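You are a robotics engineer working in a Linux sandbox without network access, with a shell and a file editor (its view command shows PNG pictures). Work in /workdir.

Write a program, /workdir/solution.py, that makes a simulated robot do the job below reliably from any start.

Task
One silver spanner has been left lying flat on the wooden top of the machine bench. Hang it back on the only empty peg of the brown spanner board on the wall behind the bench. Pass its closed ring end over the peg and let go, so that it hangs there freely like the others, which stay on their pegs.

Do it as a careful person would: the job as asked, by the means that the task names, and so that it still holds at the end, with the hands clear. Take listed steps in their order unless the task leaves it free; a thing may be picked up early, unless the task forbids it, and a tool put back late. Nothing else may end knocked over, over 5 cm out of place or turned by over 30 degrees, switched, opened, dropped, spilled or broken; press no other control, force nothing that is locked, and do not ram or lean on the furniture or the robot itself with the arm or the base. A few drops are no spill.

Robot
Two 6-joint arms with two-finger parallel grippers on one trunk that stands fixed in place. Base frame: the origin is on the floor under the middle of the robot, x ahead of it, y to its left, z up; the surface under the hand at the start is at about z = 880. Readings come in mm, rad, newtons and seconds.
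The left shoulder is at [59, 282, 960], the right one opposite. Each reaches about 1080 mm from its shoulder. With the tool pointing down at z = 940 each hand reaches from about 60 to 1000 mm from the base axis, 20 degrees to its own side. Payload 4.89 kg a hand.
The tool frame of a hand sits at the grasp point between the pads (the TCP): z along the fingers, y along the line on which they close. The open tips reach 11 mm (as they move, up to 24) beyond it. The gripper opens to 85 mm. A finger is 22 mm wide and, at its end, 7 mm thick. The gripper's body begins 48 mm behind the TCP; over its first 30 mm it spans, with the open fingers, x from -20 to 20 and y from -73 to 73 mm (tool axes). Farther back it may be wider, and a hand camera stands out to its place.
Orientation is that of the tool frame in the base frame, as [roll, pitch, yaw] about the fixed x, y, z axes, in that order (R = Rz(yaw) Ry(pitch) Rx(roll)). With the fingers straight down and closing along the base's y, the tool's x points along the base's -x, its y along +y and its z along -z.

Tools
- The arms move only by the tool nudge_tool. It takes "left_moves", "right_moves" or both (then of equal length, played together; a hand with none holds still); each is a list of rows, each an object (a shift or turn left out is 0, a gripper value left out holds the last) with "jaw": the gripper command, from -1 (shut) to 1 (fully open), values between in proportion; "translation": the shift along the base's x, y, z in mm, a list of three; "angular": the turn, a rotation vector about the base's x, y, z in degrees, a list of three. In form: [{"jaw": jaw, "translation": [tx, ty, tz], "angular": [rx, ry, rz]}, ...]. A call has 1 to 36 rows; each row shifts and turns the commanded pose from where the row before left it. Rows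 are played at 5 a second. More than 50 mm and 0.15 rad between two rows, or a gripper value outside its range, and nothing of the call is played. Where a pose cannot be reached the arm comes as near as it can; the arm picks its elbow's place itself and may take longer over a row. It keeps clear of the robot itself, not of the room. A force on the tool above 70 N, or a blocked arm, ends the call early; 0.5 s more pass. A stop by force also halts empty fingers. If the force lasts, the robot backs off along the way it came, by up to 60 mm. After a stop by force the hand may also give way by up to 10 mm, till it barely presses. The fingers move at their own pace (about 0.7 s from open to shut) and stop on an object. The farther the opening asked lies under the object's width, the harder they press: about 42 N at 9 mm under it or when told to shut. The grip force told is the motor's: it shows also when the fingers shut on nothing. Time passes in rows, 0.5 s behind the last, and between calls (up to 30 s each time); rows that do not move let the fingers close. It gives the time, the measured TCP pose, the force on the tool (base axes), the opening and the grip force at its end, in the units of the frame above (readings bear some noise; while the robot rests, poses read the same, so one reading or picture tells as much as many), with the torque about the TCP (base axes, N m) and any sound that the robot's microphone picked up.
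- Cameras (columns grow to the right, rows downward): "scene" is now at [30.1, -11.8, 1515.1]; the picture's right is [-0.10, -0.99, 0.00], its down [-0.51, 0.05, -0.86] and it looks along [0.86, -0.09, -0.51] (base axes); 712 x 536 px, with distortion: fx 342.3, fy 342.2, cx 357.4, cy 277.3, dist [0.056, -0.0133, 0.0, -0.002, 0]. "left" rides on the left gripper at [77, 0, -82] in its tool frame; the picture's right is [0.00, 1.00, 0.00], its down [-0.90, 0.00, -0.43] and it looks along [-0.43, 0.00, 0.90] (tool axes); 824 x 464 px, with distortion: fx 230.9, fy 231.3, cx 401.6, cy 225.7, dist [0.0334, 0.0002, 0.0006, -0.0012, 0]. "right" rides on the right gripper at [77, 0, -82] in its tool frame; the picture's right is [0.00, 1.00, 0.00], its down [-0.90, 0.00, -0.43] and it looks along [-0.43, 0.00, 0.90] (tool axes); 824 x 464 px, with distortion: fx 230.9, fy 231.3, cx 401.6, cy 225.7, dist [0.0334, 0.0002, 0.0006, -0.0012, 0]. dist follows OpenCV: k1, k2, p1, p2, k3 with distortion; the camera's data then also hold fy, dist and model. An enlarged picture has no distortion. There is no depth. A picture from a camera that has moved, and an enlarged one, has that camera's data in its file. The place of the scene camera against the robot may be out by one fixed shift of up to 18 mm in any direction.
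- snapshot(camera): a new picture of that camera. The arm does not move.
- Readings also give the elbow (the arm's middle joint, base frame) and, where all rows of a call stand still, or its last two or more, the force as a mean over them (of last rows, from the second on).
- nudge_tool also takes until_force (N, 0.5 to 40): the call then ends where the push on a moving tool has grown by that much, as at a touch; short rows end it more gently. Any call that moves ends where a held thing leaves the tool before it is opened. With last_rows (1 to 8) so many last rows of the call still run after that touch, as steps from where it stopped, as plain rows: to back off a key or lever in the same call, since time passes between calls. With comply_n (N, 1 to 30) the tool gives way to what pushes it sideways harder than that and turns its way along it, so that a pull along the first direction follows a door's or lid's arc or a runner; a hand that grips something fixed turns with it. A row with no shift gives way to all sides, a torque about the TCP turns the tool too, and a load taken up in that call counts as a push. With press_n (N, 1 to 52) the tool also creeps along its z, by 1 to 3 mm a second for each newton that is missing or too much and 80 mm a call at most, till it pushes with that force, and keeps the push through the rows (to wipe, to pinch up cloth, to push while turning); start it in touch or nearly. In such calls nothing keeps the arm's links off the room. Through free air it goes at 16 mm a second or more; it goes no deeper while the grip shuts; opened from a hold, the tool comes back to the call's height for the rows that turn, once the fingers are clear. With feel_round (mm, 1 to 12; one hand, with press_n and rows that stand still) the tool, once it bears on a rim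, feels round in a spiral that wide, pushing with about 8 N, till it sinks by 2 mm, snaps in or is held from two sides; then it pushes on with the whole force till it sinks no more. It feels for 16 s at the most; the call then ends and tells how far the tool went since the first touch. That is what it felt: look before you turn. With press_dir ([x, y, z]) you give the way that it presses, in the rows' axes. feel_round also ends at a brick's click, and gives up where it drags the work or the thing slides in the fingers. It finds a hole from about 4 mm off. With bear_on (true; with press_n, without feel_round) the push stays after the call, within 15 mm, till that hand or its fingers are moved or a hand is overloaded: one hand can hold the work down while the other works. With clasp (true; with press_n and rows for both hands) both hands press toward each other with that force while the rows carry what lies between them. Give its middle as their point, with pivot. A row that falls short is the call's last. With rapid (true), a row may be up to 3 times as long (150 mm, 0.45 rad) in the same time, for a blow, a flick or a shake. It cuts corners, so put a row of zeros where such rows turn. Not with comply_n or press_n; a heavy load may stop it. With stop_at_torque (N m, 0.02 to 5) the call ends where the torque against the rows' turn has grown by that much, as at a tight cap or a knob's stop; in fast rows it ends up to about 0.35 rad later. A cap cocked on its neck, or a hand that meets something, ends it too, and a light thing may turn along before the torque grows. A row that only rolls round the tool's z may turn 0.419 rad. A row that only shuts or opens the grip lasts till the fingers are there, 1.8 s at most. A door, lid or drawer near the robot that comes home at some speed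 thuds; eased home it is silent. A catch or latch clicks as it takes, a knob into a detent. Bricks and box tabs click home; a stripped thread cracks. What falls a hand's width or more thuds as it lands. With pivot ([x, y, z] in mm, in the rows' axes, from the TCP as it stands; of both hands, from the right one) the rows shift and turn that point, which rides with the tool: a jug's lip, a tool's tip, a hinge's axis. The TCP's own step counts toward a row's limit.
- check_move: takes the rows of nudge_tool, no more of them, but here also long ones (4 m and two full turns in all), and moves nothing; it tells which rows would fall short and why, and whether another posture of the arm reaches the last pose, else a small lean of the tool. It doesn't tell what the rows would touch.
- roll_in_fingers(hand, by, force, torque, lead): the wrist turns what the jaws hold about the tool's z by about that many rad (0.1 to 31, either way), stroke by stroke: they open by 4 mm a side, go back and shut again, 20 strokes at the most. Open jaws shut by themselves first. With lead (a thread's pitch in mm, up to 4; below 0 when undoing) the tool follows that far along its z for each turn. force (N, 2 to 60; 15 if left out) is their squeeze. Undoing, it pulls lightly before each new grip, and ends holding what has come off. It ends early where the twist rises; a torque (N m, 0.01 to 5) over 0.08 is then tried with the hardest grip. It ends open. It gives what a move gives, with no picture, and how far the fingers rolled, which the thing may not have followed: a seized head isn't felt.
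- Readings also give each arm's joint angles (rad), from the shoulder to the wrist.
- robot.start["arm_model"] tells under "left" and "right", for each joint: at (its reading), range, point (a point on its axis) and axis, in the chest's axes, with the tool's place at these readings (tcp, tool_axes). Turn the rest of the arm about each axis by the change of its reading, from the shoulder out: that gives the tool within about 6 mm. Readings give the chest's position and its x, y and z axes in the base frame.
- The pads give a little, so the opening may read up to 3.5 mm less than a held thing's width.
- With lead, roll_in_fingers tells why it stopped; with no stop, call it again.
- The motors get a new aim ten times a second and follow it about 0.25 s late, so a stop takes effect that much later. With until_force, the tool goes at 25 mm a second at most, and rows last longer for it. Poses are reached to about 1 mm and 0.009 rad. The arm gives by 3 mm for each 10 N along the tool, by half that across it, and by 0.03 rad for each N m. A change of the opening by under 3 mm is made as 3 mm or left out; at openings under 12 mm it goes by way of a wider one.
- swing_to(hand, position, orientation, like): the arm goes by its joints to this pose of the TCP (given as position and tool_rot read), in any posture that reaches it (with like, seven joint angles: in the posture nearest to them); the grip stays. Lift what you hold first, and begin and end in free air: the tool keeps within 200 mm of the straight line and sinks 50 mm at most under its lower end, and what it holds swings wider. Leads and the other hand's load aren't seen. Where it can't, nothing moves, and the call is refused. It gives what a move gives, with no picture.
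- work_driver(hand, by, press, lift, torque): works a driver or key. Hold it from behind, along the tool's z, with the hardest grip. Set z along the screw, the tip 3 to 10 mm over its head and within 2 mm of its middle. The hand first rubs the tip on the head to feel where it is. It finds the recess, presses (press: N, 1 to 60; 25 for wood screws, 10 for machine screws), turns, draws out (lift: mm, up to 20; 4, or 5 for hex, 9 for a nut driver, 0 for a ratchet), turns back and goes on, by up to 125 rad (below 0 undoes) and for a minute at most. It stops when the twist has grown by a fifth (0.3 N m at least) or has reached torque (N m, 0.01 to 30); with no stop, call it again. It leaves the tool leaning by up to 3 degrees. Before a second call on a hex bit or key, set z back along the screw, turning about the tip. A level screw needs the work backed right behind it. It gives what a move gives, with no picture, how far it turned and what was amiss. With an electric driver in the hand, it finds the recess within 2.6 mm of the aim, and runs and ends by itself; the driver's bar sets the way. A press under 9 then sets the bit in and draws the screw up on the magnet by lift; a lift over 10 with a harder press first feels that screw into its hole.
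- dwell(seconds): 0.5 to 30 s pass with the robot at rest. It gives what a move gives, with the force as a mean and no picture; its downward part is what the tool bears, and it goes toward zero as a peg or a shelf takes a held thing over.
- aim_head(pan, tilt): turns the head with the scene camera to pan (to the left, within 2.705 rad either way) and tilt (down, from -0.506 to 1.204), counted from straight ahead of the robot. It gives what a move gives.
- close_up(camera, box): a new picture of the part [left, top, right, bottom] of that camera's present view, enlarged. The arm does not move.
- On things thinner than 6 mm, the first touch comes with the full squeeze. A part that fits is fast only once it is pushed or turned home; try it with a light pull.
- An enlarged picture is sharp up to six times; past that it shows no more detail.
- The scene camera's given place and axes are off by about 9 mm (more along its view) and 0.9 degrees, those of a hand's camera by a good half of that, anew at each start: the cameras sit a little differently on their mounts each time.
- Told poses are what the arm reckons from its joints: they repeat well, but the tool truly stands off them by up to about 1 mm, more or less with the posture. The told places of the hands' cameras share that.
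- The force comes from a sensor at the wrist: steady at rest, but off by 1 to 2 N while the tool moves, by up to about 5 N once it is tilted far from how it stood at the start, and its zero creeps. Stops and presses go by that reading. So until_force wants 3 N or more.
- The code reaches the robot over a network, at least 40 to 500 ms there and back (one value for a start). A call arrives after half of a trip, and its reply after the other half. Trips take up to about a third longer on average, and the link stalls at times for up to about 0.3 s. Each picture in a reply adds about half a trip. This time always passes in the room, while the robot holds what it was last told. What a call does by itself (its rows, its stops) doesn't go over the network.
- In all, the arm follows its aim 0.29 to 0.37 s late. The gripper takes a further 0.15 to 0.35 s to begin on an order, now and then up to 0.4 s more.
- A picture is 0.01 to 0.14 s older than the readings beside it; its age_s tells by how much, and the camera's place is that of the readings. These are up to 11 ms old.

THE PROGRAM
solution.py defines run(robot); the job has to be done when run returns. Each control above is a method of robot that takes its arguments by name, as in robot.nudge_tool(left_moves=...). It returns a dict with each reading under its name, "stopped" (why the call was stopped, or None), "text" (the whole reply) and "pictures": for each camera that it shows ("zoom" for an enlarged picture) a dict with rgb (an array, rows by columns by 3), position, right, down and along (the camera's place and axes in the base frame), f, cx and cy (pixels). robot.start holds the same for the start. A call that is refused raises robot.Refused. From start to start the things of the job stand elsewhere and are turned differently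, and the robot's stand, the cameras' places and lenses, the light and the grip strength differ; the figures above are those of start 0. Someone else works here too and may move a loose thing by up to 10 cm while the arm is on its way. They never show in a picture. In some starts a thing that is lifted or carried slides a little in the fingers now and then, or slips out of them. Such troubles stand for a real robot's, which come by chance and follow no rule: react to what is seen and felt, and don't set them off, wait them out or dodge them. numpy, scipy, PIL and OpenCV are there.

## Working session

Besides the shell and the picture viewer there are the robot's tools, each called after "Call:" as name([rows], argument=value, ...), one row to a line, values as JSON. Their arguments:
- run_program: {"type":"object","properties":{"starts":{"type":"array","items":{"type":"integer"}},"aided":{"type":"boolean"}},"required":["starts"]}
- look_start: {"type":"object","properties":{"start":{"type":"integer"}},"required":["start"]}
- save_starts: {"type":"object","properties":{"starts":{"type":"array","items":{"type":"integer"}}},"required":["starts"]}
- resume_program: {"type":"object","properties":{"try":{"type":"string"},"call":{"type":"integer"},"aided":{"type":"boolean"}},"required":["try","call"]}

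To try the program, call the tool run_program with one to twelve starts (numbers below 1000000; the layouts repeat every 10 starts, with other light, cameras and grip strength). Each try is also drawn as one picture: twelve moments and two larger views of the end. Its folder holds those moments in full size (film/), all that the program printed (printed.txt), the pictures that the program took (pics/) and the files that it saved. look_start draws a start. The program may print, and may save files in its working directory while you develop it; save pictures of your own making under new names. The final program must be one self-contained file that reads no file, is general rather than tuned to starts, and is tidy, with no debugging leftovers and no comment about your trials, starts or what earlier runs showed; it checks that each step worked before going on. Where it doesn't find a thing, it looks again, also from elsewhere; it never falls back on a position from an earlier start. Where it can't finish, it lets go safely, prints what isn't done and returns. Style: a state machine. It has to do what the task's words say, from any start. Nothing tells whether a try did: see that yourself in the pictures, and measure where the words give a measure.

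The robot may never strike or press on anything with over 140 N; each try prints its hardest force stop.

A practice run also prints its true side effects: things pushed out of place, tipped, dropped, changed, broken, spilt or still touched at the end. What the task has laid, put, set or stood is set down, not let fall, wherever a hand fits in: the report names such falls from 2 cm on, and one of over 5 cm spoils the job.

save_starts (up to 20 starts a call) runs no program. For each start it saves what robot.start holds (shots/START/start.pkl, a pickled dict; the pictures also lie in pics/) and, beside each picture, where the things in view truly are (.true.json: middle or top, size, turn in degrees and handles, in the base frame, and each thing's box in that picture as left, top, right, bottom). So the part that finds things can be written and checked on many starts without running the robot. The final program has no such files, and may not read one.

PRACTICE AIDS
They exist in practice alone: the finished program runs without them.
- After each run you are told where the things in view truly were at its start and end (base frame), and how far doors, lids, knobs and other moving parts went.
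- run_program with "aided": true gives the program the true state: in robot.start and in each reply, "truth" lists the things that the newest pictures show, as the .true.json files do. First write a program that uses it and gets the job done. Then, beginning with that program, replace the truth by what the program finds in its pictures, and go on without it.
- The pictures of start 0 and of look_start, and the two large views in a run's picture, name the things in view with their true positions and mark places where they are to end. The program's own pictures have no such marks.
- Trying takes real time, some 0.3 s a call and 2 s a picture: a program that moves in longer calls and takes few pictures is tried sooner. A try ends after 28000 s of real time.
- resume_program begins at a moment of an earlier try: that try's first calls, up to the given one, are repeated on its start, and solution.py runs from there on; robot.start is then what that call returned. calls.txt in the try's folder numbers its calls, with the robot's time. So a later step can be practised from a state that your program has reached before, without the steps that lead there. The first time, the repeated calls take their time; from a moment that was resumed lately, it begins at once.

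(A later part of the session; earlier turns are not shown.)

Call:
run_program(starts=[3,5,7], aided=true)

```text
start 3: the program ran to its end; ended at 263 s after 107 calls; force stops 0; side effects: none; picture: runs/020_start3/film.png
truly, at the start (base frame, mm): spanner middle [373.0, 0.0, 883.0], turned 90.0 degrees; seventh spanner peg top [963.0, -65.0, 1547.0], turned -90.0 degrees; arbor press ram middle [490.0, 130.0, 1175.0], slid to 0.0 (shut 0.0, open 78.0); ultrasonic bath lid middle [538.0, -350.0, 1078.0], turned to -0.0 degrees (shut 0.0, open 100.0); arbor press lever middle [612.0, 62.0, 1342.0], turned to 0.0 degrees (shut 0.0, open 124.0); ultrasonic start button middle [432.0, -360.0, 935.0], slid to -0.0 (shut 0.0, open 5.0); ultrasonic timer dial middle [429.0, -295.0, 920.0], turned to 0.0 degrees (shut 0.0, open 60.0); ultrasonic bath switch middle [424.0, -230.0, 919.0], turned to -25.0 degrees (shut -25.0, open 25.0); drill quill middle [510.0, 630.0, 1253.0], slid to -0.0 (shut 0.0, open 70.0); drill guard middle [445.0, 630.0, 1215.0], turned to 0.0 degrees (shut 0.0, open 110.0); cream case bearing middle [429.0, -70.0, 958.0], slid to 0.0 (shut 0.0, open 10.0); drill feed lever middle [529.0, 545.0, 1475.0], turned to -0.0 degrees (shut 0.0, open 100.0); drilled mounting plate middle [480.0, 430.0, 886.0], turned 78.0 degrees; crankcase half middle [429.0, -70.0, 917.0], turned 90.0 degrees; greasy bearing middle [350.0, -450.0, 885.0], turned 90.0 degrees; shop rag middle [728.0, 392.0, 881.0], its own corners [[827.0, 288.0, 881.0], [833.0, 486.0, 881.0], [634.0, 492.0, 881.0], [628.0, 295.0, 881.0]], 100% lying open
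truly, at the end (base frame, mm): spanner middle [373.0, 0.0, 883.0], turned 90.0 degrees; seventh spanner peg top [963.0, -65.0, 1547.0], turned -90.0 degrees; arbor press ram middle [490.0, 130.0, 1175.0], slid to 0.0 (shut 0.0, open 78.0); ultrasonic bath lid middle [538.0, -350.0, 1078.0], turned to -0.0 degrees (shut 0.0, open 100.0); arbor press lever middle [612.0, 62.0, 1342.0], turned to 0.0 degrees (shut 0.0, open 124.0); ultrasonic start button middle [432.0, -360.0, 935.0], slid to -0.0 (shut 0.0, open 5.0); ultrasonic timer dial middle [429.0, -295.0, 920.0], turned to 0.0 degrees (shut 0.0, open 60.0); ultrasonic bath switch middle [424.0, -230.0, 919.0], turned to -25.0 degrees (shut -25.0, open 25.0); drill quill middle [510.0, 630.0, 1253.0], slid to -0.0 (shut 0.0, open 70.0); cream case bearing middle [429.0, -70.0, 958.0], slid to 0.0 (shut 0.0, open 10.0); drill guard middle [445.0, 630.0, 1215.0], turned to 0.0 degrees (shut 0.0, open 110.0); drill feed lever middle [529.0, 545.0, 1475.0], turned to -0.0 degrees (shut 0.0, open 100.0); drilled mounting plate middle [480.0, 430.0, 886.0], turned 78.0 degrees; crankcase half middle [429.0, -70.0, 917.0], turned 90.0 degrees; greasy bearing middle [350.0, -450.0, 885.0], turned 90.0 degrees; shop rag middle [728.0, 392.0, 881.0], its own corners [[827.0, 288.0, 881.0], [833.0, 486.0, 881.0], [634.0, 492.0, 881.0], [628.0, 295.0, 881.0]], 100% lying open
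truly, parts that move: arbor press ram slides from 0 (shut) to 78 (open) mm: 0 at the start, 0 to 0 on the way, 0 at the end; ultrasonic bath lid turns from 0 (shut) to 100 (open) degrees: -0 at the start, -0 to -0 on the way, -0 at the end; arbor press lever turns from 0 (shut) to 124 (open) degrees: 0 at the start, 0 to 0 on the way, 0 at the end; ultrasonic start button slides from 0 (shut) to 5 (open) mm: -0 at the start, -0 to -0 on the way, -0 at the end; ultrasonic timer dial turns from 0 (shut) to 60 (open) degrees: 0 at the start, 0 to 0 on the way, 0 at the end; ultrasonic bath switch turns from -25 (shut) to 25 (open) degrees: -25 at the start, -25 to -25 on the way, -25 at the end; drill quill slides from 0 (shut) to 70 (open) mm: -0 at the start, -0 to -0 on the way, -0 at the end; drill guard turns from 0 (shut) to 110 (open) degrees: 0 at the start, 0 to 0 on the way, 0 at the end
Not done: the spanner is not on its peg.

start 5: the program ran to its end; ended at 892 s after 425 calls; force stops 0; side effects: none; picture: runs/020_start5/film.png
truly, at the start (base frame, mm): spanner middle [732.0, -378.0, 883.0], turned 45.0 degrees; seventh spanner peg top [953.0, -692.0, 1547.0], turned -135.0 degrees; arbor press ram middle [757.0, -219.0, 1175.0], slid to 0.0 (shut 0.0, open 78.0); arbor press lever middle [795.0, -354.0, 1342.0], turned to 0.0 degrees (shut 0.0, open 124.0); ultrasonic bath switch middle [456.0, -427.0, 919.0], turned to -25.0 degrees (shut -25.0, open 25.0); ultrasonic bath lid middle [451.0, -592.0, 1078.0], turned to -0.0 degrees (shut 0.0, open 100.0); ultrasonic timer dial middle [413.0, -477.0, 920.0], turned to -0.0 degrees (shut 0.0, open 60.0); cream case bearing middle [722.0, -467.0, 958.0], slid to 0.0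 (shut 0.0, open 10.0); ultrasonic start button middle [369.0, -524.0, 935.0], slid to -0.0 (shut 0.0, open 5.0); crankcase half middle [722.0, -467.0, 917.0], turned 45.0 degrees
truly, at the end (base frame, mm): spanner middle [732.0, -378.0, 883.0], turned 45.0 degrees; seventh spanner peg top [953.0, -692.0, 1547.0], turned -135.0 degrees; arbor press ram middle [757.0, -219.0, 1175.0], slid to 0.0 (shut 0.0, open 78.0); arbor press lever middle [795.0, -354.0, 1342.0], turned to 0.0 degrees (shut 0.0, open 124.0); ultrasonic bath switch middle [456.0, -427.0, 919.0], turned to -25.0 degrees (shut -25.0, open 25.0); ultrasonic bath lid middle [451.0, -592.0, 1078.0], turned to -0.0 degrees (shut 0.0, open 100.0); ultrasonic timer dial middle [413.0, -477.0, 920.0], turned to -0.0 degrees (shut 0.0, open 60.0); cream case bearing middle [722.0, -467.0, 958.0], slid to 0.0 (shut 0.0, open 10.0); ultrasonic start button middle [369.0, -524.0, 935.0], slid to -0.0 (shut 0.0, open 5.0); crankcase half middle [722.0, -467.0, 917.0], turned 45.0 degrees
truly, parts that move: arbor press ram slides from 0 (shut) to 78 (open) mm: 0 at the start, 0 to 0 on the way, 0 at the end; arbor press lever turns from 0 (shut) to 124 (open) degrees: 0 at the start, 0 to 0 on the way, 0 at the end; ultrasonic bath switch turns from -25 (shut) to 25 (open) degrees: -25 at the start, -25 to -25 on the way, -25 at the end; ultrasonic bath lid turns from 0 (shut) to 100 (open) degrees: -0 at the start, -0 to -0 on the way, -0 at the end; ultrasonic timer dial turns from 0 (shut) to 60 (open) degrees: -0 at the start, -0 to -0 on the way, -0 at the end; cream case bearing slides from 0 (shut) to 10 (open) mm: 0 at the start, 0 to 0 on the way, 0 at the end; ultrasonic start button slides from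 0 (shut) to 5 (open) mm: -0 at the start, -0 to -0 on the way, -0 at the end
Not done: the spanner is not on its peg.

start 7: the program ran to its end; ended at 3181 s after 1183 calls; force stops 0; side effects: none; picture: runs/020_start7/film.png
truly, at the start (base frame, mm): spanner middle [365.0, -50.0, 883.0], turned 90.0 degrees; seventh spanner peg top [963.0, -115.0, 1547.0], turned -90.0 degrees; ultrasonic bath lid middle [538.0, -400.0, 1078.0], turned to -0.0 degrees (shut 0.0, open 100.0); arbor press ram middle [490.0, 80.0, 1175.0], slid to 0.0 (shut 0.0, open 78.0); drill quill middle [510.0, 580.0, 1253.0], slid to -0.0 (shut 0.0, open 70.0); drill guard middle [445.0, 580.0, 1215.0], turned to 0.0 degrees (shut 0.0, open 110.0); arbor press lever middle [612.0, 12.0, 1342.0], turned to 0.0 degrees (shut 0.0, open 124.0); ultrasonic bath switch middle [424.0, -280.0, 919.0], turned to -25.0 degrees (shut -25.0, open 25.0); ultrasonic timer dial middle [429.0, -345.0, 920.0], turned to 0.0 degrees (shut 0.0, open 60.0); cream case bearing middle [421.0, -120.0, 958.0], slid to 0.0 (shut 0.0, open 10.0); ultrasonic start button middle [432.0, -410.0, 935.0], slid to -0.0 (shut 0.0, open 5.0); drilled mounting plate middle [480.0, 380.0, 886.0], turned 78.0 degrees; crankcase half middle [421.0, -120.0, 917.0], turned 90.0 degrees; shop rag middle [728.0, 342.0, 881.0], its own corners [[827.0, 238.0, 881.0], [833.0, 436.0, 881.0], [634.0, 442.0, 881.0], [628.0, 245.0, 881.0]], 100% lying open; greasy bearing middle [350.0, -500.0, 885.0], turned 90.0 degrees
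truly, at the end (base frame, mm): spanner middle [365.0, -50.0, 883.0], turned 90.0 degrees; seventh spanner peg top [963.0, -115.0, 1547.0], turned -90.0 degrees; ultrasonic bath lid middle [538.0, -400.0, 1078.0], turned to -0.0 degrees (shut 0.0, open 100.0); arbor press ram middle [490.0, 80.0, 1175.0], slid to 0.0 (shut 0.0, open 78.0); drill quill middle [510.0, 580.0, 1253.0], slid to -0.0 (shut 0.0, open 70.0); drill guard middle [445.0, 580.0, 1215.0], turned to 0.0 degrees (shut 0.0, open 110.0); arbor press lever middle [612.0, 12.0, 1342.0], turned to 0.0 degrees (shut 0.0, open 124.0); ultrasonic bath switch middle [424.0, -280.0, 919.0], turned to -25.0 degrees (shut -25.0, open 25.0); ultrasonic timer dial middle [429.0, -345.0, 920.0], turned to 0.0 degrees (shut 0.0, open 60.0); cream case bearing middle [421.0, -120.0, 958.0], slid to 0.0 (shut 0.0, open 10.0); ultrasonic start button middle [432.0, -410.0, 935.0], slid to -0.0 (shut 0.0, open 5.0); drilled mounting plate middle [480.0, 380.0, 886.0], turned 78.0 degrees; crankcase half middle [421.0, -120.0, 917.0], turned 90.0 degrees; shop rag middle [728.0, 342.0, 881.0], its own corners [[827.0, 238.0, 881.0], [833.0, 436.0, 881.0], [634.0, 442.0, 881.0], [628.0, 245.0, 881.0]], 100% lying open; greasy bearing middle [350.0, -500.0, 885.0], turned 90.0 degrees
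truly, parts that move: ultrasonic bath lid turns from 0 (shut) to 100 (open) degrees: -0 at the start, -0 to -0 on the way, -0 at the end; arbor press ram slides from 0 (shut) to 78 (open) mm: 0 at the start, 0 to 0 on the way, 0 at the end; drill quill slides from 0 (shut) to 70 (open) mm: -0 at the start, -0 to -0 on the way, -0 at the end; drill guard turns from 0 (shut) to 110 (open) degrees: 0 at the start, 0 to 0 on the way, 0 at the end; arbor press lever turns from 0 (shut) to 124 (open) degrees: 0 at the start, 0 to 0 on the way, 0 at the end; ultrasonic bath switch turns from -25 (shut) to 25 (open) degrees: -25 at the start, -25 to -25 on the way, -25 at the end; ultrasonic timer dial turns from 0 (shut) to 60 (open) degrees: 0 at the start, 0 to 0 on the way, 0 at the end; cream case bearing slides from 0 (shut) to 10 (open) mm: 0 at the start, 0 to 0 on the way, 0 at the end
Not done: the spanner is not on its peg.
```

```bash
cd /workdir && ls && wc -l main.py tmp/dev.py tmp/stress.py && ls runs 2>/dev/null | tail -20
```

```text
ba.py
kin.py
main.py
pics
runs
shots
solution.py
start0
tmp
util.py
 1368 main.py
   53 tmp/dev.py
   42 tmp/stress.py
 1463 total
012_start3
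012_start4
012_start9
013_start2
013_start9
014_start2
015_start1
016_start2
016_start9
017_start2
017_start9
018_start0
018_start1
018_start5
019_start0
019_start1
019_start5
020_start3
020_start5
020_start7
```

```bash
cd /workdir && sed -n 1,470p main.py
```

```text
"""Hang the loose spanner on the empty peg of the spanner board.

Lengths are in mm and poses are 4 x 4 matrices in the robot's base frame, unless named otherwise.

Bench frame:   origin on the floor under the middle of the board's face, x into the wall, z up.
Spanner frame: origin in the middle of the ring, x from the jaw toward the ring, z through the ring
               and away from the viewer.
"""
import collections
import itertools

import cv2
import numpy as np
from scipy import ndimage
from scipy.spatial.transform import Rotation

# ------------------------------------------------------------------ the workplace, in the bench frame

BENCH_TOP, BENCH_FRONT = 880.0, -715.0
BOARD_HALF_WIDTH, BOARD_BOTTOM, BOARD_TOP = 350.0, 1200.0, 1580.0
PEG_ROOTS = np.array([[0.0, y, 1539.5] for y in np.linspace(295, -300, 8)])
PEG_AXIS = np.array([-np.cos(np.radians(10)), 0.0, np.sin(np.radians(10))])    # from root to tip
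PEG_LENGTH, PEG_RADIUS = 50.0, 2.5
HANG_DEPTH = 27.0                                   # how far from the peg's tip the ring is left

# What is bolted in place: boxes (x0, x1, y0, y1, z0, z1) and rods (end, end, radius).
MACHINE_BOXES = np.array([
    (-588, -308, -120, 80, 880, 915),               # press: foot
    (-575, -421, -97, 57, 880, 930),                # press: work ring
    (-578, -548, -140, 100, 880, 891),              # press: front bolts
    (-348, -318, -140, 100, 880, 891),              # press: rear bolts
    (-398, -303, -55, 15, 880, 1220),               # press: column
    (-533, -388, -65, 25, 1120, 1222),              # press: head
    (-478, -428, -80, -62, 1145, 1195),             # press: lever boss
    (-515, -481, -38, -2, 1050, 1305),              # press: ram
    (-558, -340, -655, -345, 880, 1086),            # bath
    (-576, -340, -655, -345, 880, 945),             # bath: controls
    (-538, -508, -670, -330, 880, 891),             # bath: front bolts
    (-388, -358, -670, -330, 880, 891),             # bath: rear bolts
    (-550, -521, -565, -435, 880, 1128),            # bath: handle
    (-560, -190, -1300, -748, 880, 1250),           # oven
    (-640, 0, 342, 620, 880, 1620),                 # drill press
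    (0, 100, -3000, 3000, 0, 3000),                 # wall and board
    (-70, 100, -3000, 3000, 1595, 1720),            # cable duct
    (-300, 100, -3000, 3000, 1740, 3000),           # shelf
], float)
MACHINE_RODS = [
    ((-453, -83, 1170), (-453, -63, 1170), 16),     # press: lever hub
    ((-453, -88, 1170), (-383, -88, 1326), 8),      # press: lever
    ((-383, -88, 1326), (-320, -88, 1475), 15),     # press: lever grip
]
# Where loose things stand or hang; the hand enters these only after a close look.
CROWDED_BOXES = np.array([
    (-715, 0, -3000, 3000, 0, 975),                 # on the bench
    (-320, -150, -780, -580, 880, 1060),            # behind the bath
    (-52, 0, -350, 350, 1200, 1580),                # on the board
], float)
# Middles of the patches that are searched for the spanner.
SEARCH_SPOTS = np.array([(-560, -200, 880), (-370, -230, 880), (-170, -220, 880), (-170, 100, 880),
                         (-170, -520, 880), (-640, -560, 880), (-560, 170, 880), (-450, -500, 1086)], float)
# Open places to set it down on, and places between the machines where it can be turned upright.
OPEN_SPOTS = np.array([(-200, -260, 880), (-200, -400, 880), (-170, -140, 880)], float)
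TURNING_SPOTS = np.array([(-420, -220, 880), (-420, -260, 880), (-350, -220, 880), (-350, -260, 880)], float)
ROBOT_BOXES = np.array([(-150, 120, -230, 230, 0, 1060), (-120, 100, -100, 100, 0, 1620)], float)

# ------------------------------------------------------------------ the spanner and the hand

RING_OUTER, RING_INNER, HALF_THICK = 12.9, 7.8, 3.5
SHANK_HALF_WIDTH = 6.2
SPANNER_MIDDLE = np.array([-83.0, 0.0, 0.0])
SPANNER_AXIS = np.linspace((0, 0, 0), (-167, 0, 0), 8)      # from the ring to the jaw
FINGERTIP = 24.2                                    # beyond the TCP, when nearly shut
FULL_OPENING, NOTHING_HELD = 85.0, 2.5
HOVER = 125.0                                       # fingertips this far over a grasp clear the bench
DRAG_LENGTH = 45.0
HUNG = 0.15                                         # the least evidence of a shank below a peg
UP = np.array([0.0, 0.0, 1.0])


class Setback(Exception):
    """A step did not work out."""


# ------------------------------------------------------------------ geometry

def unit(v):
    return v / np.linalg.norm(v, axis=-1, keepdims=True)


def pose(position=(0, 0, 0), turn=(0, 0, 0)):
    """Poses from positions and rotation vectors in degrees."""
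    position, turn = np.broadcast_arrays(np.asarray(position, float), np.asarray(turn, float))
    out = np.zeros(position.shape[:-1] + (4, 4))
    matrices = Rotation.from_rotvec(np.radians(turn).reshape(-1, 3)).as_matrix()
    out[..., :3, :3] = matrices.reshape(position.shape + (3,))
    out[..., :3, 3], out[..., 3, 3] = position, 1
    return out


def pose_from_axes(position, x, z):
    """The pose with this z axis whose x axis is as near to x as it can be."""
    z = unit(np.asarray(z, float))
    y = unit(np.cross(z, x))
    out = np.eye(4)
    out[:3] = np.column_stack([np.cross(y, z), y, z, position])
    return out


def place(frame, points):
    """Points given in a frame (or in each of many frames), in the frame's parent."""
    points = np.asarray(points, float)
    origin = frame[..., :3, 3] if points.ndim == 1 else frame[..., None, :3, 3]
    return points @ np.swapaxes(frame[..., :3, :3], -1, -2) + origin


def shifted(frame, shift):
    return pose(shift) @ frame


def difference(a, b):
    """Shift and rotation vector (rad) that take pose a to pose b."""
    turn = b[..., :3, :3] @ np.swapaxes(a[..., :3, :3], -1, -2)
    return b[..., :3, 3] - a[..., :3, 3], Rotation.from_matrix(turn).as_rotvec()


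def box_distance(points, boxes):
    """Signed distance of each point to the nearest box."""
    nearest, axes = np.full(points.shape[:-1], np.inf), np.moveaxis(points, -1, 0)
    for box in boxes:
        beyond = np.array([np.maximum(low - axis, axis - high) for axis, (low, high) in zip(axes, box.reshape(-1, 2))])
        outside = np.sqrt((np.maximum(beyond, 0) ** 2).sum(axis=0))
        nearest = np.minimum(nearest, outside + np.minimum(beyond.max(axis=0), 0))
    return nearest


def machine_distance(points):
    """Distance of points in the bench frame to the nearest fixed machine."""
    nearest = box_distance(points, MACHINE_BOXES)
    for a, b, radius in MACHINE_RODS:
        a, along = np.array(a, float), np.subtract(b, a, dtype=float)
        share = np.clip((points - a) @ along / (along @ along), 0, 1)
        nearest = np.minimum(nearest, np.linalg.norm(points - a - share[..., None] * along, axis=-1) - radius)
    return nearest


def climb(score, start, spread, rounds=12, samples=160):
    """Maximise a score that takes many parameter rows at once (cross-entropy method)."""
    random = np.random.default_rng(0)
    best = mean = np.asarray(start, float)
    spread = np.asarray(spread, float)
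    cover = np.eye(len(best))
    for _ in range(rounds):
        trials = mean + spread * random.multivariate_normal(np.zeros(len(best)), cover, samples)
        trials[0] = best
        elite = trials[np.argsort(score(trials))[-samples // 8:]]
        steps = (elite - mean) / np.maximum(spread, 1e-9)
        cover = 0.3 * cover + 0.7 * steps.T @ steps / len(elite)
        best, mean = elite[-1], elite.mean(axis=0)
    return best


# ------------------------------------------------------------------ pictures

class View:
    """A picture with its camera, corrected by the camera's mount error if that is known."""

    def __init__(self, picture, mount=np.eye(4), finger_line=np.inf):
        self.rgb = picture["rgb"]
        self.pose = pose_from_axes(picture["position"], picture["right"], picture["along"]) @ mount
        self.focal = np.array([picture["f"], picture.get("fy", picture["f"])])
        self.centre = np.array([picture["cx"], picture["cy"]]) - 0.5
        self.dist = np.array(picture.get("dist", np.zeros(5)), float)
        self.finger_line = finger_line              # below this slope the fingers hide the scene
        self.edge_fields = {}

    @property
    def origin(self):
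        return self.pose[:3, 3]

    def project(self, points):
        """Pixels of points, and whether the picture shows them."""
        local = (points - self.origin) @ self.pose[:3, :3]
        depth = np.maximum(local[..., 2], 1e-3)
        x, y = np.clip(local[..., 0] / depth, -3, 3), np.clip(local[..., 1] / depth, -3, 3)
        k1, k2, p1, p2, k3 = self.dist
        r2 = x * x + y * y
        gain = 1 + r2 * (k1 + r2 * (k2 + r2 * k3))
        u = (x * gain + 2 * p1 * x * y + p2 * (r2 + 2 * x * x)) * self.focal[0] + self.centre[0]
        v = (y * gain + p1 * (r2 + 2 * y * y) + 2 * p2 * x * y) * self.focal[1] + self.centre[1]
        rows, columns = self.rgb.shape[:2]
        seen = ((local[..., 2] > 1) & (r2 < 4) & (y < self.finger_line)
                & (u > 1) & (u < columns - 2) & (v > 1) & (v < rows - 2))
        return np.stack([u, v], axis=-1), seen

    def rays(self, pixels):
        """Unit directions, in the camera's own axes, through pixels."""
        flat = (np.asarray(pixels, float).reshape(-1, 1, 2) - self.centre) / self.focal
        flat = cv2.undistortPoints(flat, np.eye(3), self.dist)[:, 0]
        return unit(np.column_stack([flat, np.ones(len(flat))]))

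    def sample(self, image, points):
        """An image's values where points appear (zero where they don't), and where they do."""
        pixels, seen = self.project(points)
        flat = np.where(seen[..., None], pixels, -9).reshape(-1, 2).astype(np.float32)
        count = len(flat)
        sheet = np.pad(flat, ((0, -count % 1024), (0, 0))).reshape(-1, 1024, 2)
        values = cv2.remap(image, sheet, None, cv2.INTER_LINEAR).reshape(sheet.size // 2, -1)[:count]
        return values.reshape(seen.shape + image.shape[2:]), seen

    def box_round(self, points):
        """The box to enlarge so that these points are in the picture."""
        pixels = self.project(np.reshape(points, (-1, 3)))[0]
        size = np.array(self.rgb.shape[1::-1])
        low, high = np.clip(pixels.min(axis=0), 0, size), np.clip(pixels.max(axis=0), 0, size)
        span = size * np.clip(((high - low) / size).max(), 0.2, 1)
        corner = np.clip((low + high - span) / 2, 0, size - span)
        return [int(value) for value in (*corner, *(corner + span))]

    def pixel_size(self, point):
        return (point - self.origin) @ self.pose[:3, 2] / self.focal[0]

    def warmth(self, blur=1.0):
        """Log ratio of red to blue: high on wood, board and red paint, low on pale and grey things."""
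        rgb = cv2.GaussianBlur(self.rgb.astype(np.float32), (0, 0), blur) + 6
        return np.log(rgb[..., 0] / rgb[..., 2])

    def edges(self, points, tangents, blur=0):
        """How clearly (-1 to 1) an edge runs through each point along its tangent, and which are seen."""
        if 0 not in self.edge_fields:
            self.edge_fields[0] = edge_field(self.rgb)
        if blur not in self.edge_fields:
            self.edge_fields[blur] = cv2.GaussianBlur(self.edge_fields[0], (0, 0), blur)
        field, seen = self.sample(self.edge_fields[blur], points)
        step = self.project(points + tangents)[0] - self.project(points)[0]
        du, dv = step[..., 0], step[..., 1]
        response = field[..., 0] * (dv * dv - du * du) - field[..., 1] * 2 * du * dv
        return response / (du * du + dv * dv + 1e-9), seen


def edge_field(rgb):
    """Sharp colour edges as doubled-angle vectors whose length saturates toward 1."""
    image = np.log(cv2.GaussianBlur(rgb.astype(np.float32), (0, 0), 0.9) + 20)
    image -= cv2.GaussianBlur(image, (0, 0), 4)
    gx, gy = (cv2.Sobel(image, cv2.CV_32F, dx, 1 - dx) / 8 for dx in (1, 0))
    strength = np.sqrt((gx * gx + gy * gy).mean(axis=2))
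    scale = 1 / (strength * (strength + 0.03) + 1e-9)
    return np.dstack([(gx * gx - gy * gy).mean(axis=2) * scale, (2 * gx * gy).mean(axis=2) * scale])


class Outline:
    """The sharp edges of a thing, in named parts; each part has rows of a point and its tangent."""

    def __init__(self, two_faced=False, **parts):
        self.two_faced = two_faced                  # the edges are those of whichever face a camera sees
        self.points, self.tangents = np.hsplit(np.vstack(list(parts.values())), 2)
        names = np.repeat(list(parts), [len(rows) for rows in parts.values()])
        self.parts = {name: names == name for name in parts}

    def response(self, view, frames, blur):
        """The edge response at each point for each frame, and how far the view counts there (0 to 1)."""
        weight = 1.0
        if self.two_faced:
            facing = (unit(frames[..., :3, 3] - view.origin) * frames[..., :3, 2]).sum(axis=-1, keepdims=True)
            frames = np.where(facing[..., None] < 0, frames @ HALF_ROLL, frames)
            weight = np.clip(5 * abs(facing) - 0.5, 0, 1)       # seen edge-on, any line would fit
        tangents = self.tangents @ np.swapaxes(frames[..., :3, :3], -1, -2)
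        response, seen = view.edges(place(frames, self.points), tangents, blur)
        return response * weight, seen * weight

    def score(self, views, frames, slack=0.0):
        """The mean edge response for each frame, if edges may be off by about a slack."""
        middle = np.mean(np.reshape(frames[..., :3, 3], (-1, 3)), axis=0)
        blurs = [round(2 * min(slack / abs(view.pixel_size(middle)), 20)) / 2 for view in views]
        return np.mean([self.response(view, frames, blur)[0].mean(axis=-1) for view, blur in zip(views, blurs)], axis=0)

    def best(self, views, frames, slack):
        return frames[np.argmax(self.score(views, frames, slack))]

    def fit(self, views, guess, spread, pivot):
        """Refine a pose by shifts (mm) and turns about the pivot (degrees) of about the given spread."""
        def frames(rows):
            return guess @ pose(pivot) @ pose(rows[..., :3], rows[..., 3:]) @ pose(-np.asarray(pivot))

        def score(rows):
            unlikely = ((rows / np.maximum(spread, 1e-9))[:, 3:] ** 2).sum(axis=1)
            return self.score(views, frames(rows), 0.45 * share * max(spread[:2])) - 0.0005 * unlikely

        best, spread = np.zeros(6), np.array(spread, float)
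        for share in (1, 0.45, 0.2):
            best = climb(score, best, spread * np.repeat([share, share ** 0.5], 3), rounds=10)
        return frames(best)

    def clarity(self, views, frame):
        """The mean edge response of each part, as far as it is in the pictures."""
        response, seen = np.sum([self.response(view, frame, 0) for view in views], axis=0)
        return {name: response[part].sum() / max(seen[part].sum(), part.sum() / 2) for name, part in self.parts.items()}


def line(a, b, count):
    points = np.linspace(a, b, count)
    return np.hstack([points, np.tile(unit(points[-1] - points[0]), (count, 1))])


def twin_lines(*lines):
    """Lines and their mirror images across the plane y = 0."""
    rows = np.vstack([line(*one) for one in lines])
    return np.vstack([rows, rows * (1, -1, 1, 1, -1, 1)])


def circle(radius, z, count):
    angles = np.linspace(0, 2 * np.pi, count, endpoint=False)
    cos, sin, zero = np.cos(angles), np.sin(angles), np.zeros(count)
    return np.column_stack([radius * cos, radius * sin, zero + z, -sin, cos, zero])


def bolt_tab(x, outer, inner):
    """The three free edges of a tab by which a machine is bolted to the bench."""
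    z = BENCH_TOP + 2.5
    return np.vstack([line((x - 13, outer, z), (x + 13, outer, z), 12),
                      *(line((x + side, outer, z), (x + side, inner, z), 7) for side in (-15.3, 15.3))])


def grid(*axes):
    """All combinations of the values, one to a row."""
    return np.array(list(itertools.product(*axes)), float)


HALF_ROLL = pose(turn=(180, 0, 0))
UPRIGHT = pose_from_axes(np.zeros(3), UP, (1, 0, 0))        # of a hanging spanner, in the bench frame
OPEN_PADS = Outline(                                # in the tool frame
    sides=twin_lines(((11, 49.25, -24), (11, 49.25, 5), 24), ((11, 44.1, -24), (11, 44.1, 5), 24),
                     ((-10.75, 42.6, -24), (-10.75, 42.6, 5), 24)),
    ends=twin_lines(((-5, 42.6, 11.15), (5, 42.6, 11.15), 8), ((11, 45, 8.05), (11, 48.5, 8.05), 6),
                    ((11, 44.7, -26), (11, 48.2, -26), 6), ((6.95, 44.7, -26), (6.95, 48.2, -26), 6)))
FIXTURES = Outline(                                 # in the bench frame
    work_ring=np.vstack([circle(77, 930, 60), circle(64.3, 930, 60)]) + (-498, -20, 0, 0, 0, 0),
    press_bolts=np.vstack([bolt_tab(-563, -140, -126), bolt_tab(-333, -140, -126)]),
    bath_bolts=np.vstack([bolt_tab(-523, -330, -344), bolt_tab(-373, -330, -344)]))
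SPANNER = Outline(
    two_faced=True,
    ring=np.vstack([circle(RING_OUTER, -HALF_THICK, 36), circle(RING_INNER, -HALF_THICK, 28)]),
    shank=twin_lines(((-17, 4.7, -2.5), (-146, 4.7, -2.5), 26), ((-19, 6.2, -1), (-144, 6.2, -1), 14)),
    label=twin_lines(((-59.6, 1, -2.5), (-59.6, 3.5, -2.5), 3), ((-80, 1, -2.5), (-80, 3.5, -2.5), 3)),
    jaw=twin_lines(((-152, 12.4, -2), (-177, 12.4, -2), 8), ((-164, 8.3, -2), (-177, 8.3, -2), 5),
                   ((-161, 1, -2.5), (-161, 7, -2.5), 3), ((-148.5, 8, -2), (-148.5, 11, -2), 2)))


# ------------------------------------------------------------------ finding the board and its pegs

def board_outline(margin, count):
    """Points round the board's outline, a margin outside it, in the bench frame; one row a side."""
    half, low, high = BOARD_HALF_WIDTH + margin, BOARD_BOTTOM - margin, BOARD_TOP + margin
    corners = np.array([(0, -half, low), (0, half, low), (0, half, high), (0, -half, high)])
    share = np.linspace(0.06, 0.94, count)[:, None]
    return np.stack([a + share * (b - a) for a, b in zip(corners, np.roll(corners, -1, axis=0))])


def board_contrast(view, brown, frames, margin, count):
    """For each frame and side of the board: brown just inside the outline, and not outside (0 to 1)."""
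    (inner, seen_in), (outer, seen_out) = (
        view.sample(brown, place(frames, board_outline(m, count).reshape(-1, 3))) for m in (-margin, margin))
    return ((inner - outer) * (seen_in & seen_out)).reshape(-1, 4, count).mean(axis=2)


def brown_mask(view):
    """How brown each pixel is (0 to 1); the gaps that hung tools leave in brown areas are filled."""
    rgb = cv2.GaussianBlur(view.rgb.astype(np.float32), (0, 0), 0.7)
    warm, chroma = view.warmth(0.7) > 0.55, rgb[..., 0] - rgb[..., 2]
    brown = np.clip(chroma / np.maximum(cv2.dilate(chroma * warm, np.ones((7, 7))), 45), 0, 1)
    brown *= cv2.dilate(warm.astype(np.uint8), np.ones((5, 5)))
    return np.maximum(brown, ndimage.binary_erosion(ndimage.binary_fill_holes(brown > 0.5), iterations=2))


def board_score(contrast):
    """One of the upright sides may be hidden, so the weaker one counts little."""
    bottom, left, top, right = np.moveaxis(contrast, -1, 0)
    return bottom + top + np.maximum(left, right) + 0.25 * np.minimum(left, right)


def fit_board(view, guess, spread, margins):
    """Refine a bench frame on the board's outline; returns it and the contrast of each side.

    The fit may also raise and tilt the board a little, which stands for the camera's own errors.
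    """
    brown, spread = brown_mask(view), np.array(spread, float)
    middle = pose((0, 0, (BOARD_BOTTOM + BOARD_TOP) / 2))

    def frames(rows):
        return guess @ middle @ pose(rows[..., :3], rows[..., 3:]) @ np.linalg.inv(middle)

    def score(rows):
        unlikely = ((rows / spread)[:, 2:5] ** 2).sum(axis=1)
        return board_score(board_contrast(view, soft, frames(rows), margin, 30)) - 0.01 * unlikely

    best = np.zeros(6)
    for margin in margins:
        soft = cv2.GaussianBlur(brown, (0, 0), max(0.7, 0.8 * margin / view.pixel_size(place(guess @ middle, UP))))
        best = climb(score, best, spread * margin / margins[0], rounds=15)
    return frames(best * (1, 1, 0, 0, 0, 1)), board_contrast(view, brown, frames(best)[None], 3 * margins[-1], 30)[0]


def find_board(view):
    """A rough bench frame from a picture of the head's camera, or None."""
    ranges, bearings = grid(np.arange(650, 1500, 30), np.radians(np.arange(-80, 80, 1.5))).T
    origins = np.column_stack([ranges * np.cos(bearings), ranges * np.sin(bearings), 0 * ranges])
    brown, guesses = cv2.GaussianBlur(brown_mask(view), (0, 0), 4), []
    for heading in range(-72, 73, 8):
        frames = pose(origins, (0, 0, heading))
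        scores = board_score(board_contrast(view, brown, frames, 25, 9))
        guesses.append((scores.max(), frames[np.argmax(scores)]))
    guesses.sort(key=lambda guess: -guess[0])
    fits = [fit_board(view, guess, (25, 25, 12, 0.7, 0.7, 4), (12, 6, 2.5)) for _, guess in guesses[:6]]
    frame, (bottom, left, top, right) = max(fits, key=lambda fit: board_score(fit[1]))
    return frame if min(bottom, top, max(left, right)) > 0.35 else None


def hung_evidence(view, bench):
    """For each peg, how clearly the two edges of a shank run down below it (nan if out of sight)."""
    drop = np.linspace(25, 115, 30)
    aside, half_width = np.hsplit(grid(np.arange(-9, 9.1, 0.5), np.arange(4, 10, 0.5)), 2)
    evidence = []
    for root in PEG_ROOTS:
        ring = root + (PEG_LENGTH - HANG_DEPTH) * PEG_AXIS
        sides = []
        for sign in (-1, 1):
            offsets = np.stack(np.broadcast_arrays(0.0, aside + sign * half_width, -drop), axis=-1)
            response, seen = view.edges(place(bench, ring + offsets), UP)
            sides.append(response.mean(axis=1) if seen.mean() > 0.9 else np.nan)
        evidence.append(np.max(np.minimum(*sides)))
    return np.array(evidence)


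def find_peg_tip(view, expected, within):
    """The direction in which the peg's pale end face is seen, near where it is expected."""
    size = view.pixel_size(expected)
    blue = np.log(view.rgb[..., 2].astype(np.float32) + 20)
    radius = PEG_RADIUS / size
    blobs = cv2.GaussianBlur(blue, (0, 0), 0.55 * radius) - cv2.GaussianBlur(blue, (0, 0), 1.1 * radius)
    rows, columns = np.indices(blue.shape)
    u, v = view.project(expected)[0]
    blobs[np.hypot(columns - u, rows - v) > within / size] = -1
    row, column = np.unravel_index(np.argmax(blobs), blobs.shape)
    if blobs[row, column] < 0.15:
        raise Setback("the peg's tip is not to be seen")
    near = np.hypot(columns - column, rows - row) < 1.6 * radius
    face = near & (blue > (blue[row, column] + np.percentile(blue[near], 25)) / 2)
    return view.pose[:3, :3] @ view.rays([columns[face].mean(), rows[face].mean()])[0]


def meet(origins, directions):
    """The point nearest to several rays, and its greatest distance from them."""
    across = [np.eye(3) - np.outer(d, d) for d in directions]
    point = np.linalg.solve(sum(across), sum(a @ o for a, o in zip(across, origins)))
    return point, max(np.linalg.norm(a @ (point - o)) for a, o in zip(across, origins))


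# ------------------------------------------------------------------ finding the spanner

def is_spanner(parts):
    return parts["ring"] > 0.2 and parts["shank"] > 0.2 and parts["ring"] + parts["shank"] > 0.55


def find_bars(view, spot, count=7):
    """The ends of the clearest straight edges of about a shank's length, as seen on the spot's level."""
    along, aside = np.arange(-330, 330, 5), np.arange(-330, 330)
    plane = grid(along, aside, [HALF_THICK]).reshape(len(along), len(aside), 3)
    peaks = []
    for frame in pose(spot, np.outer(np.arange(0, 180, 2), UP)):
        points = place(frame, plane)
        response = ndimage.uniform_filter1d(view.edges(points, frame[:3, 0], 0.5)[0], 22, axis=0, mode="constant")
```

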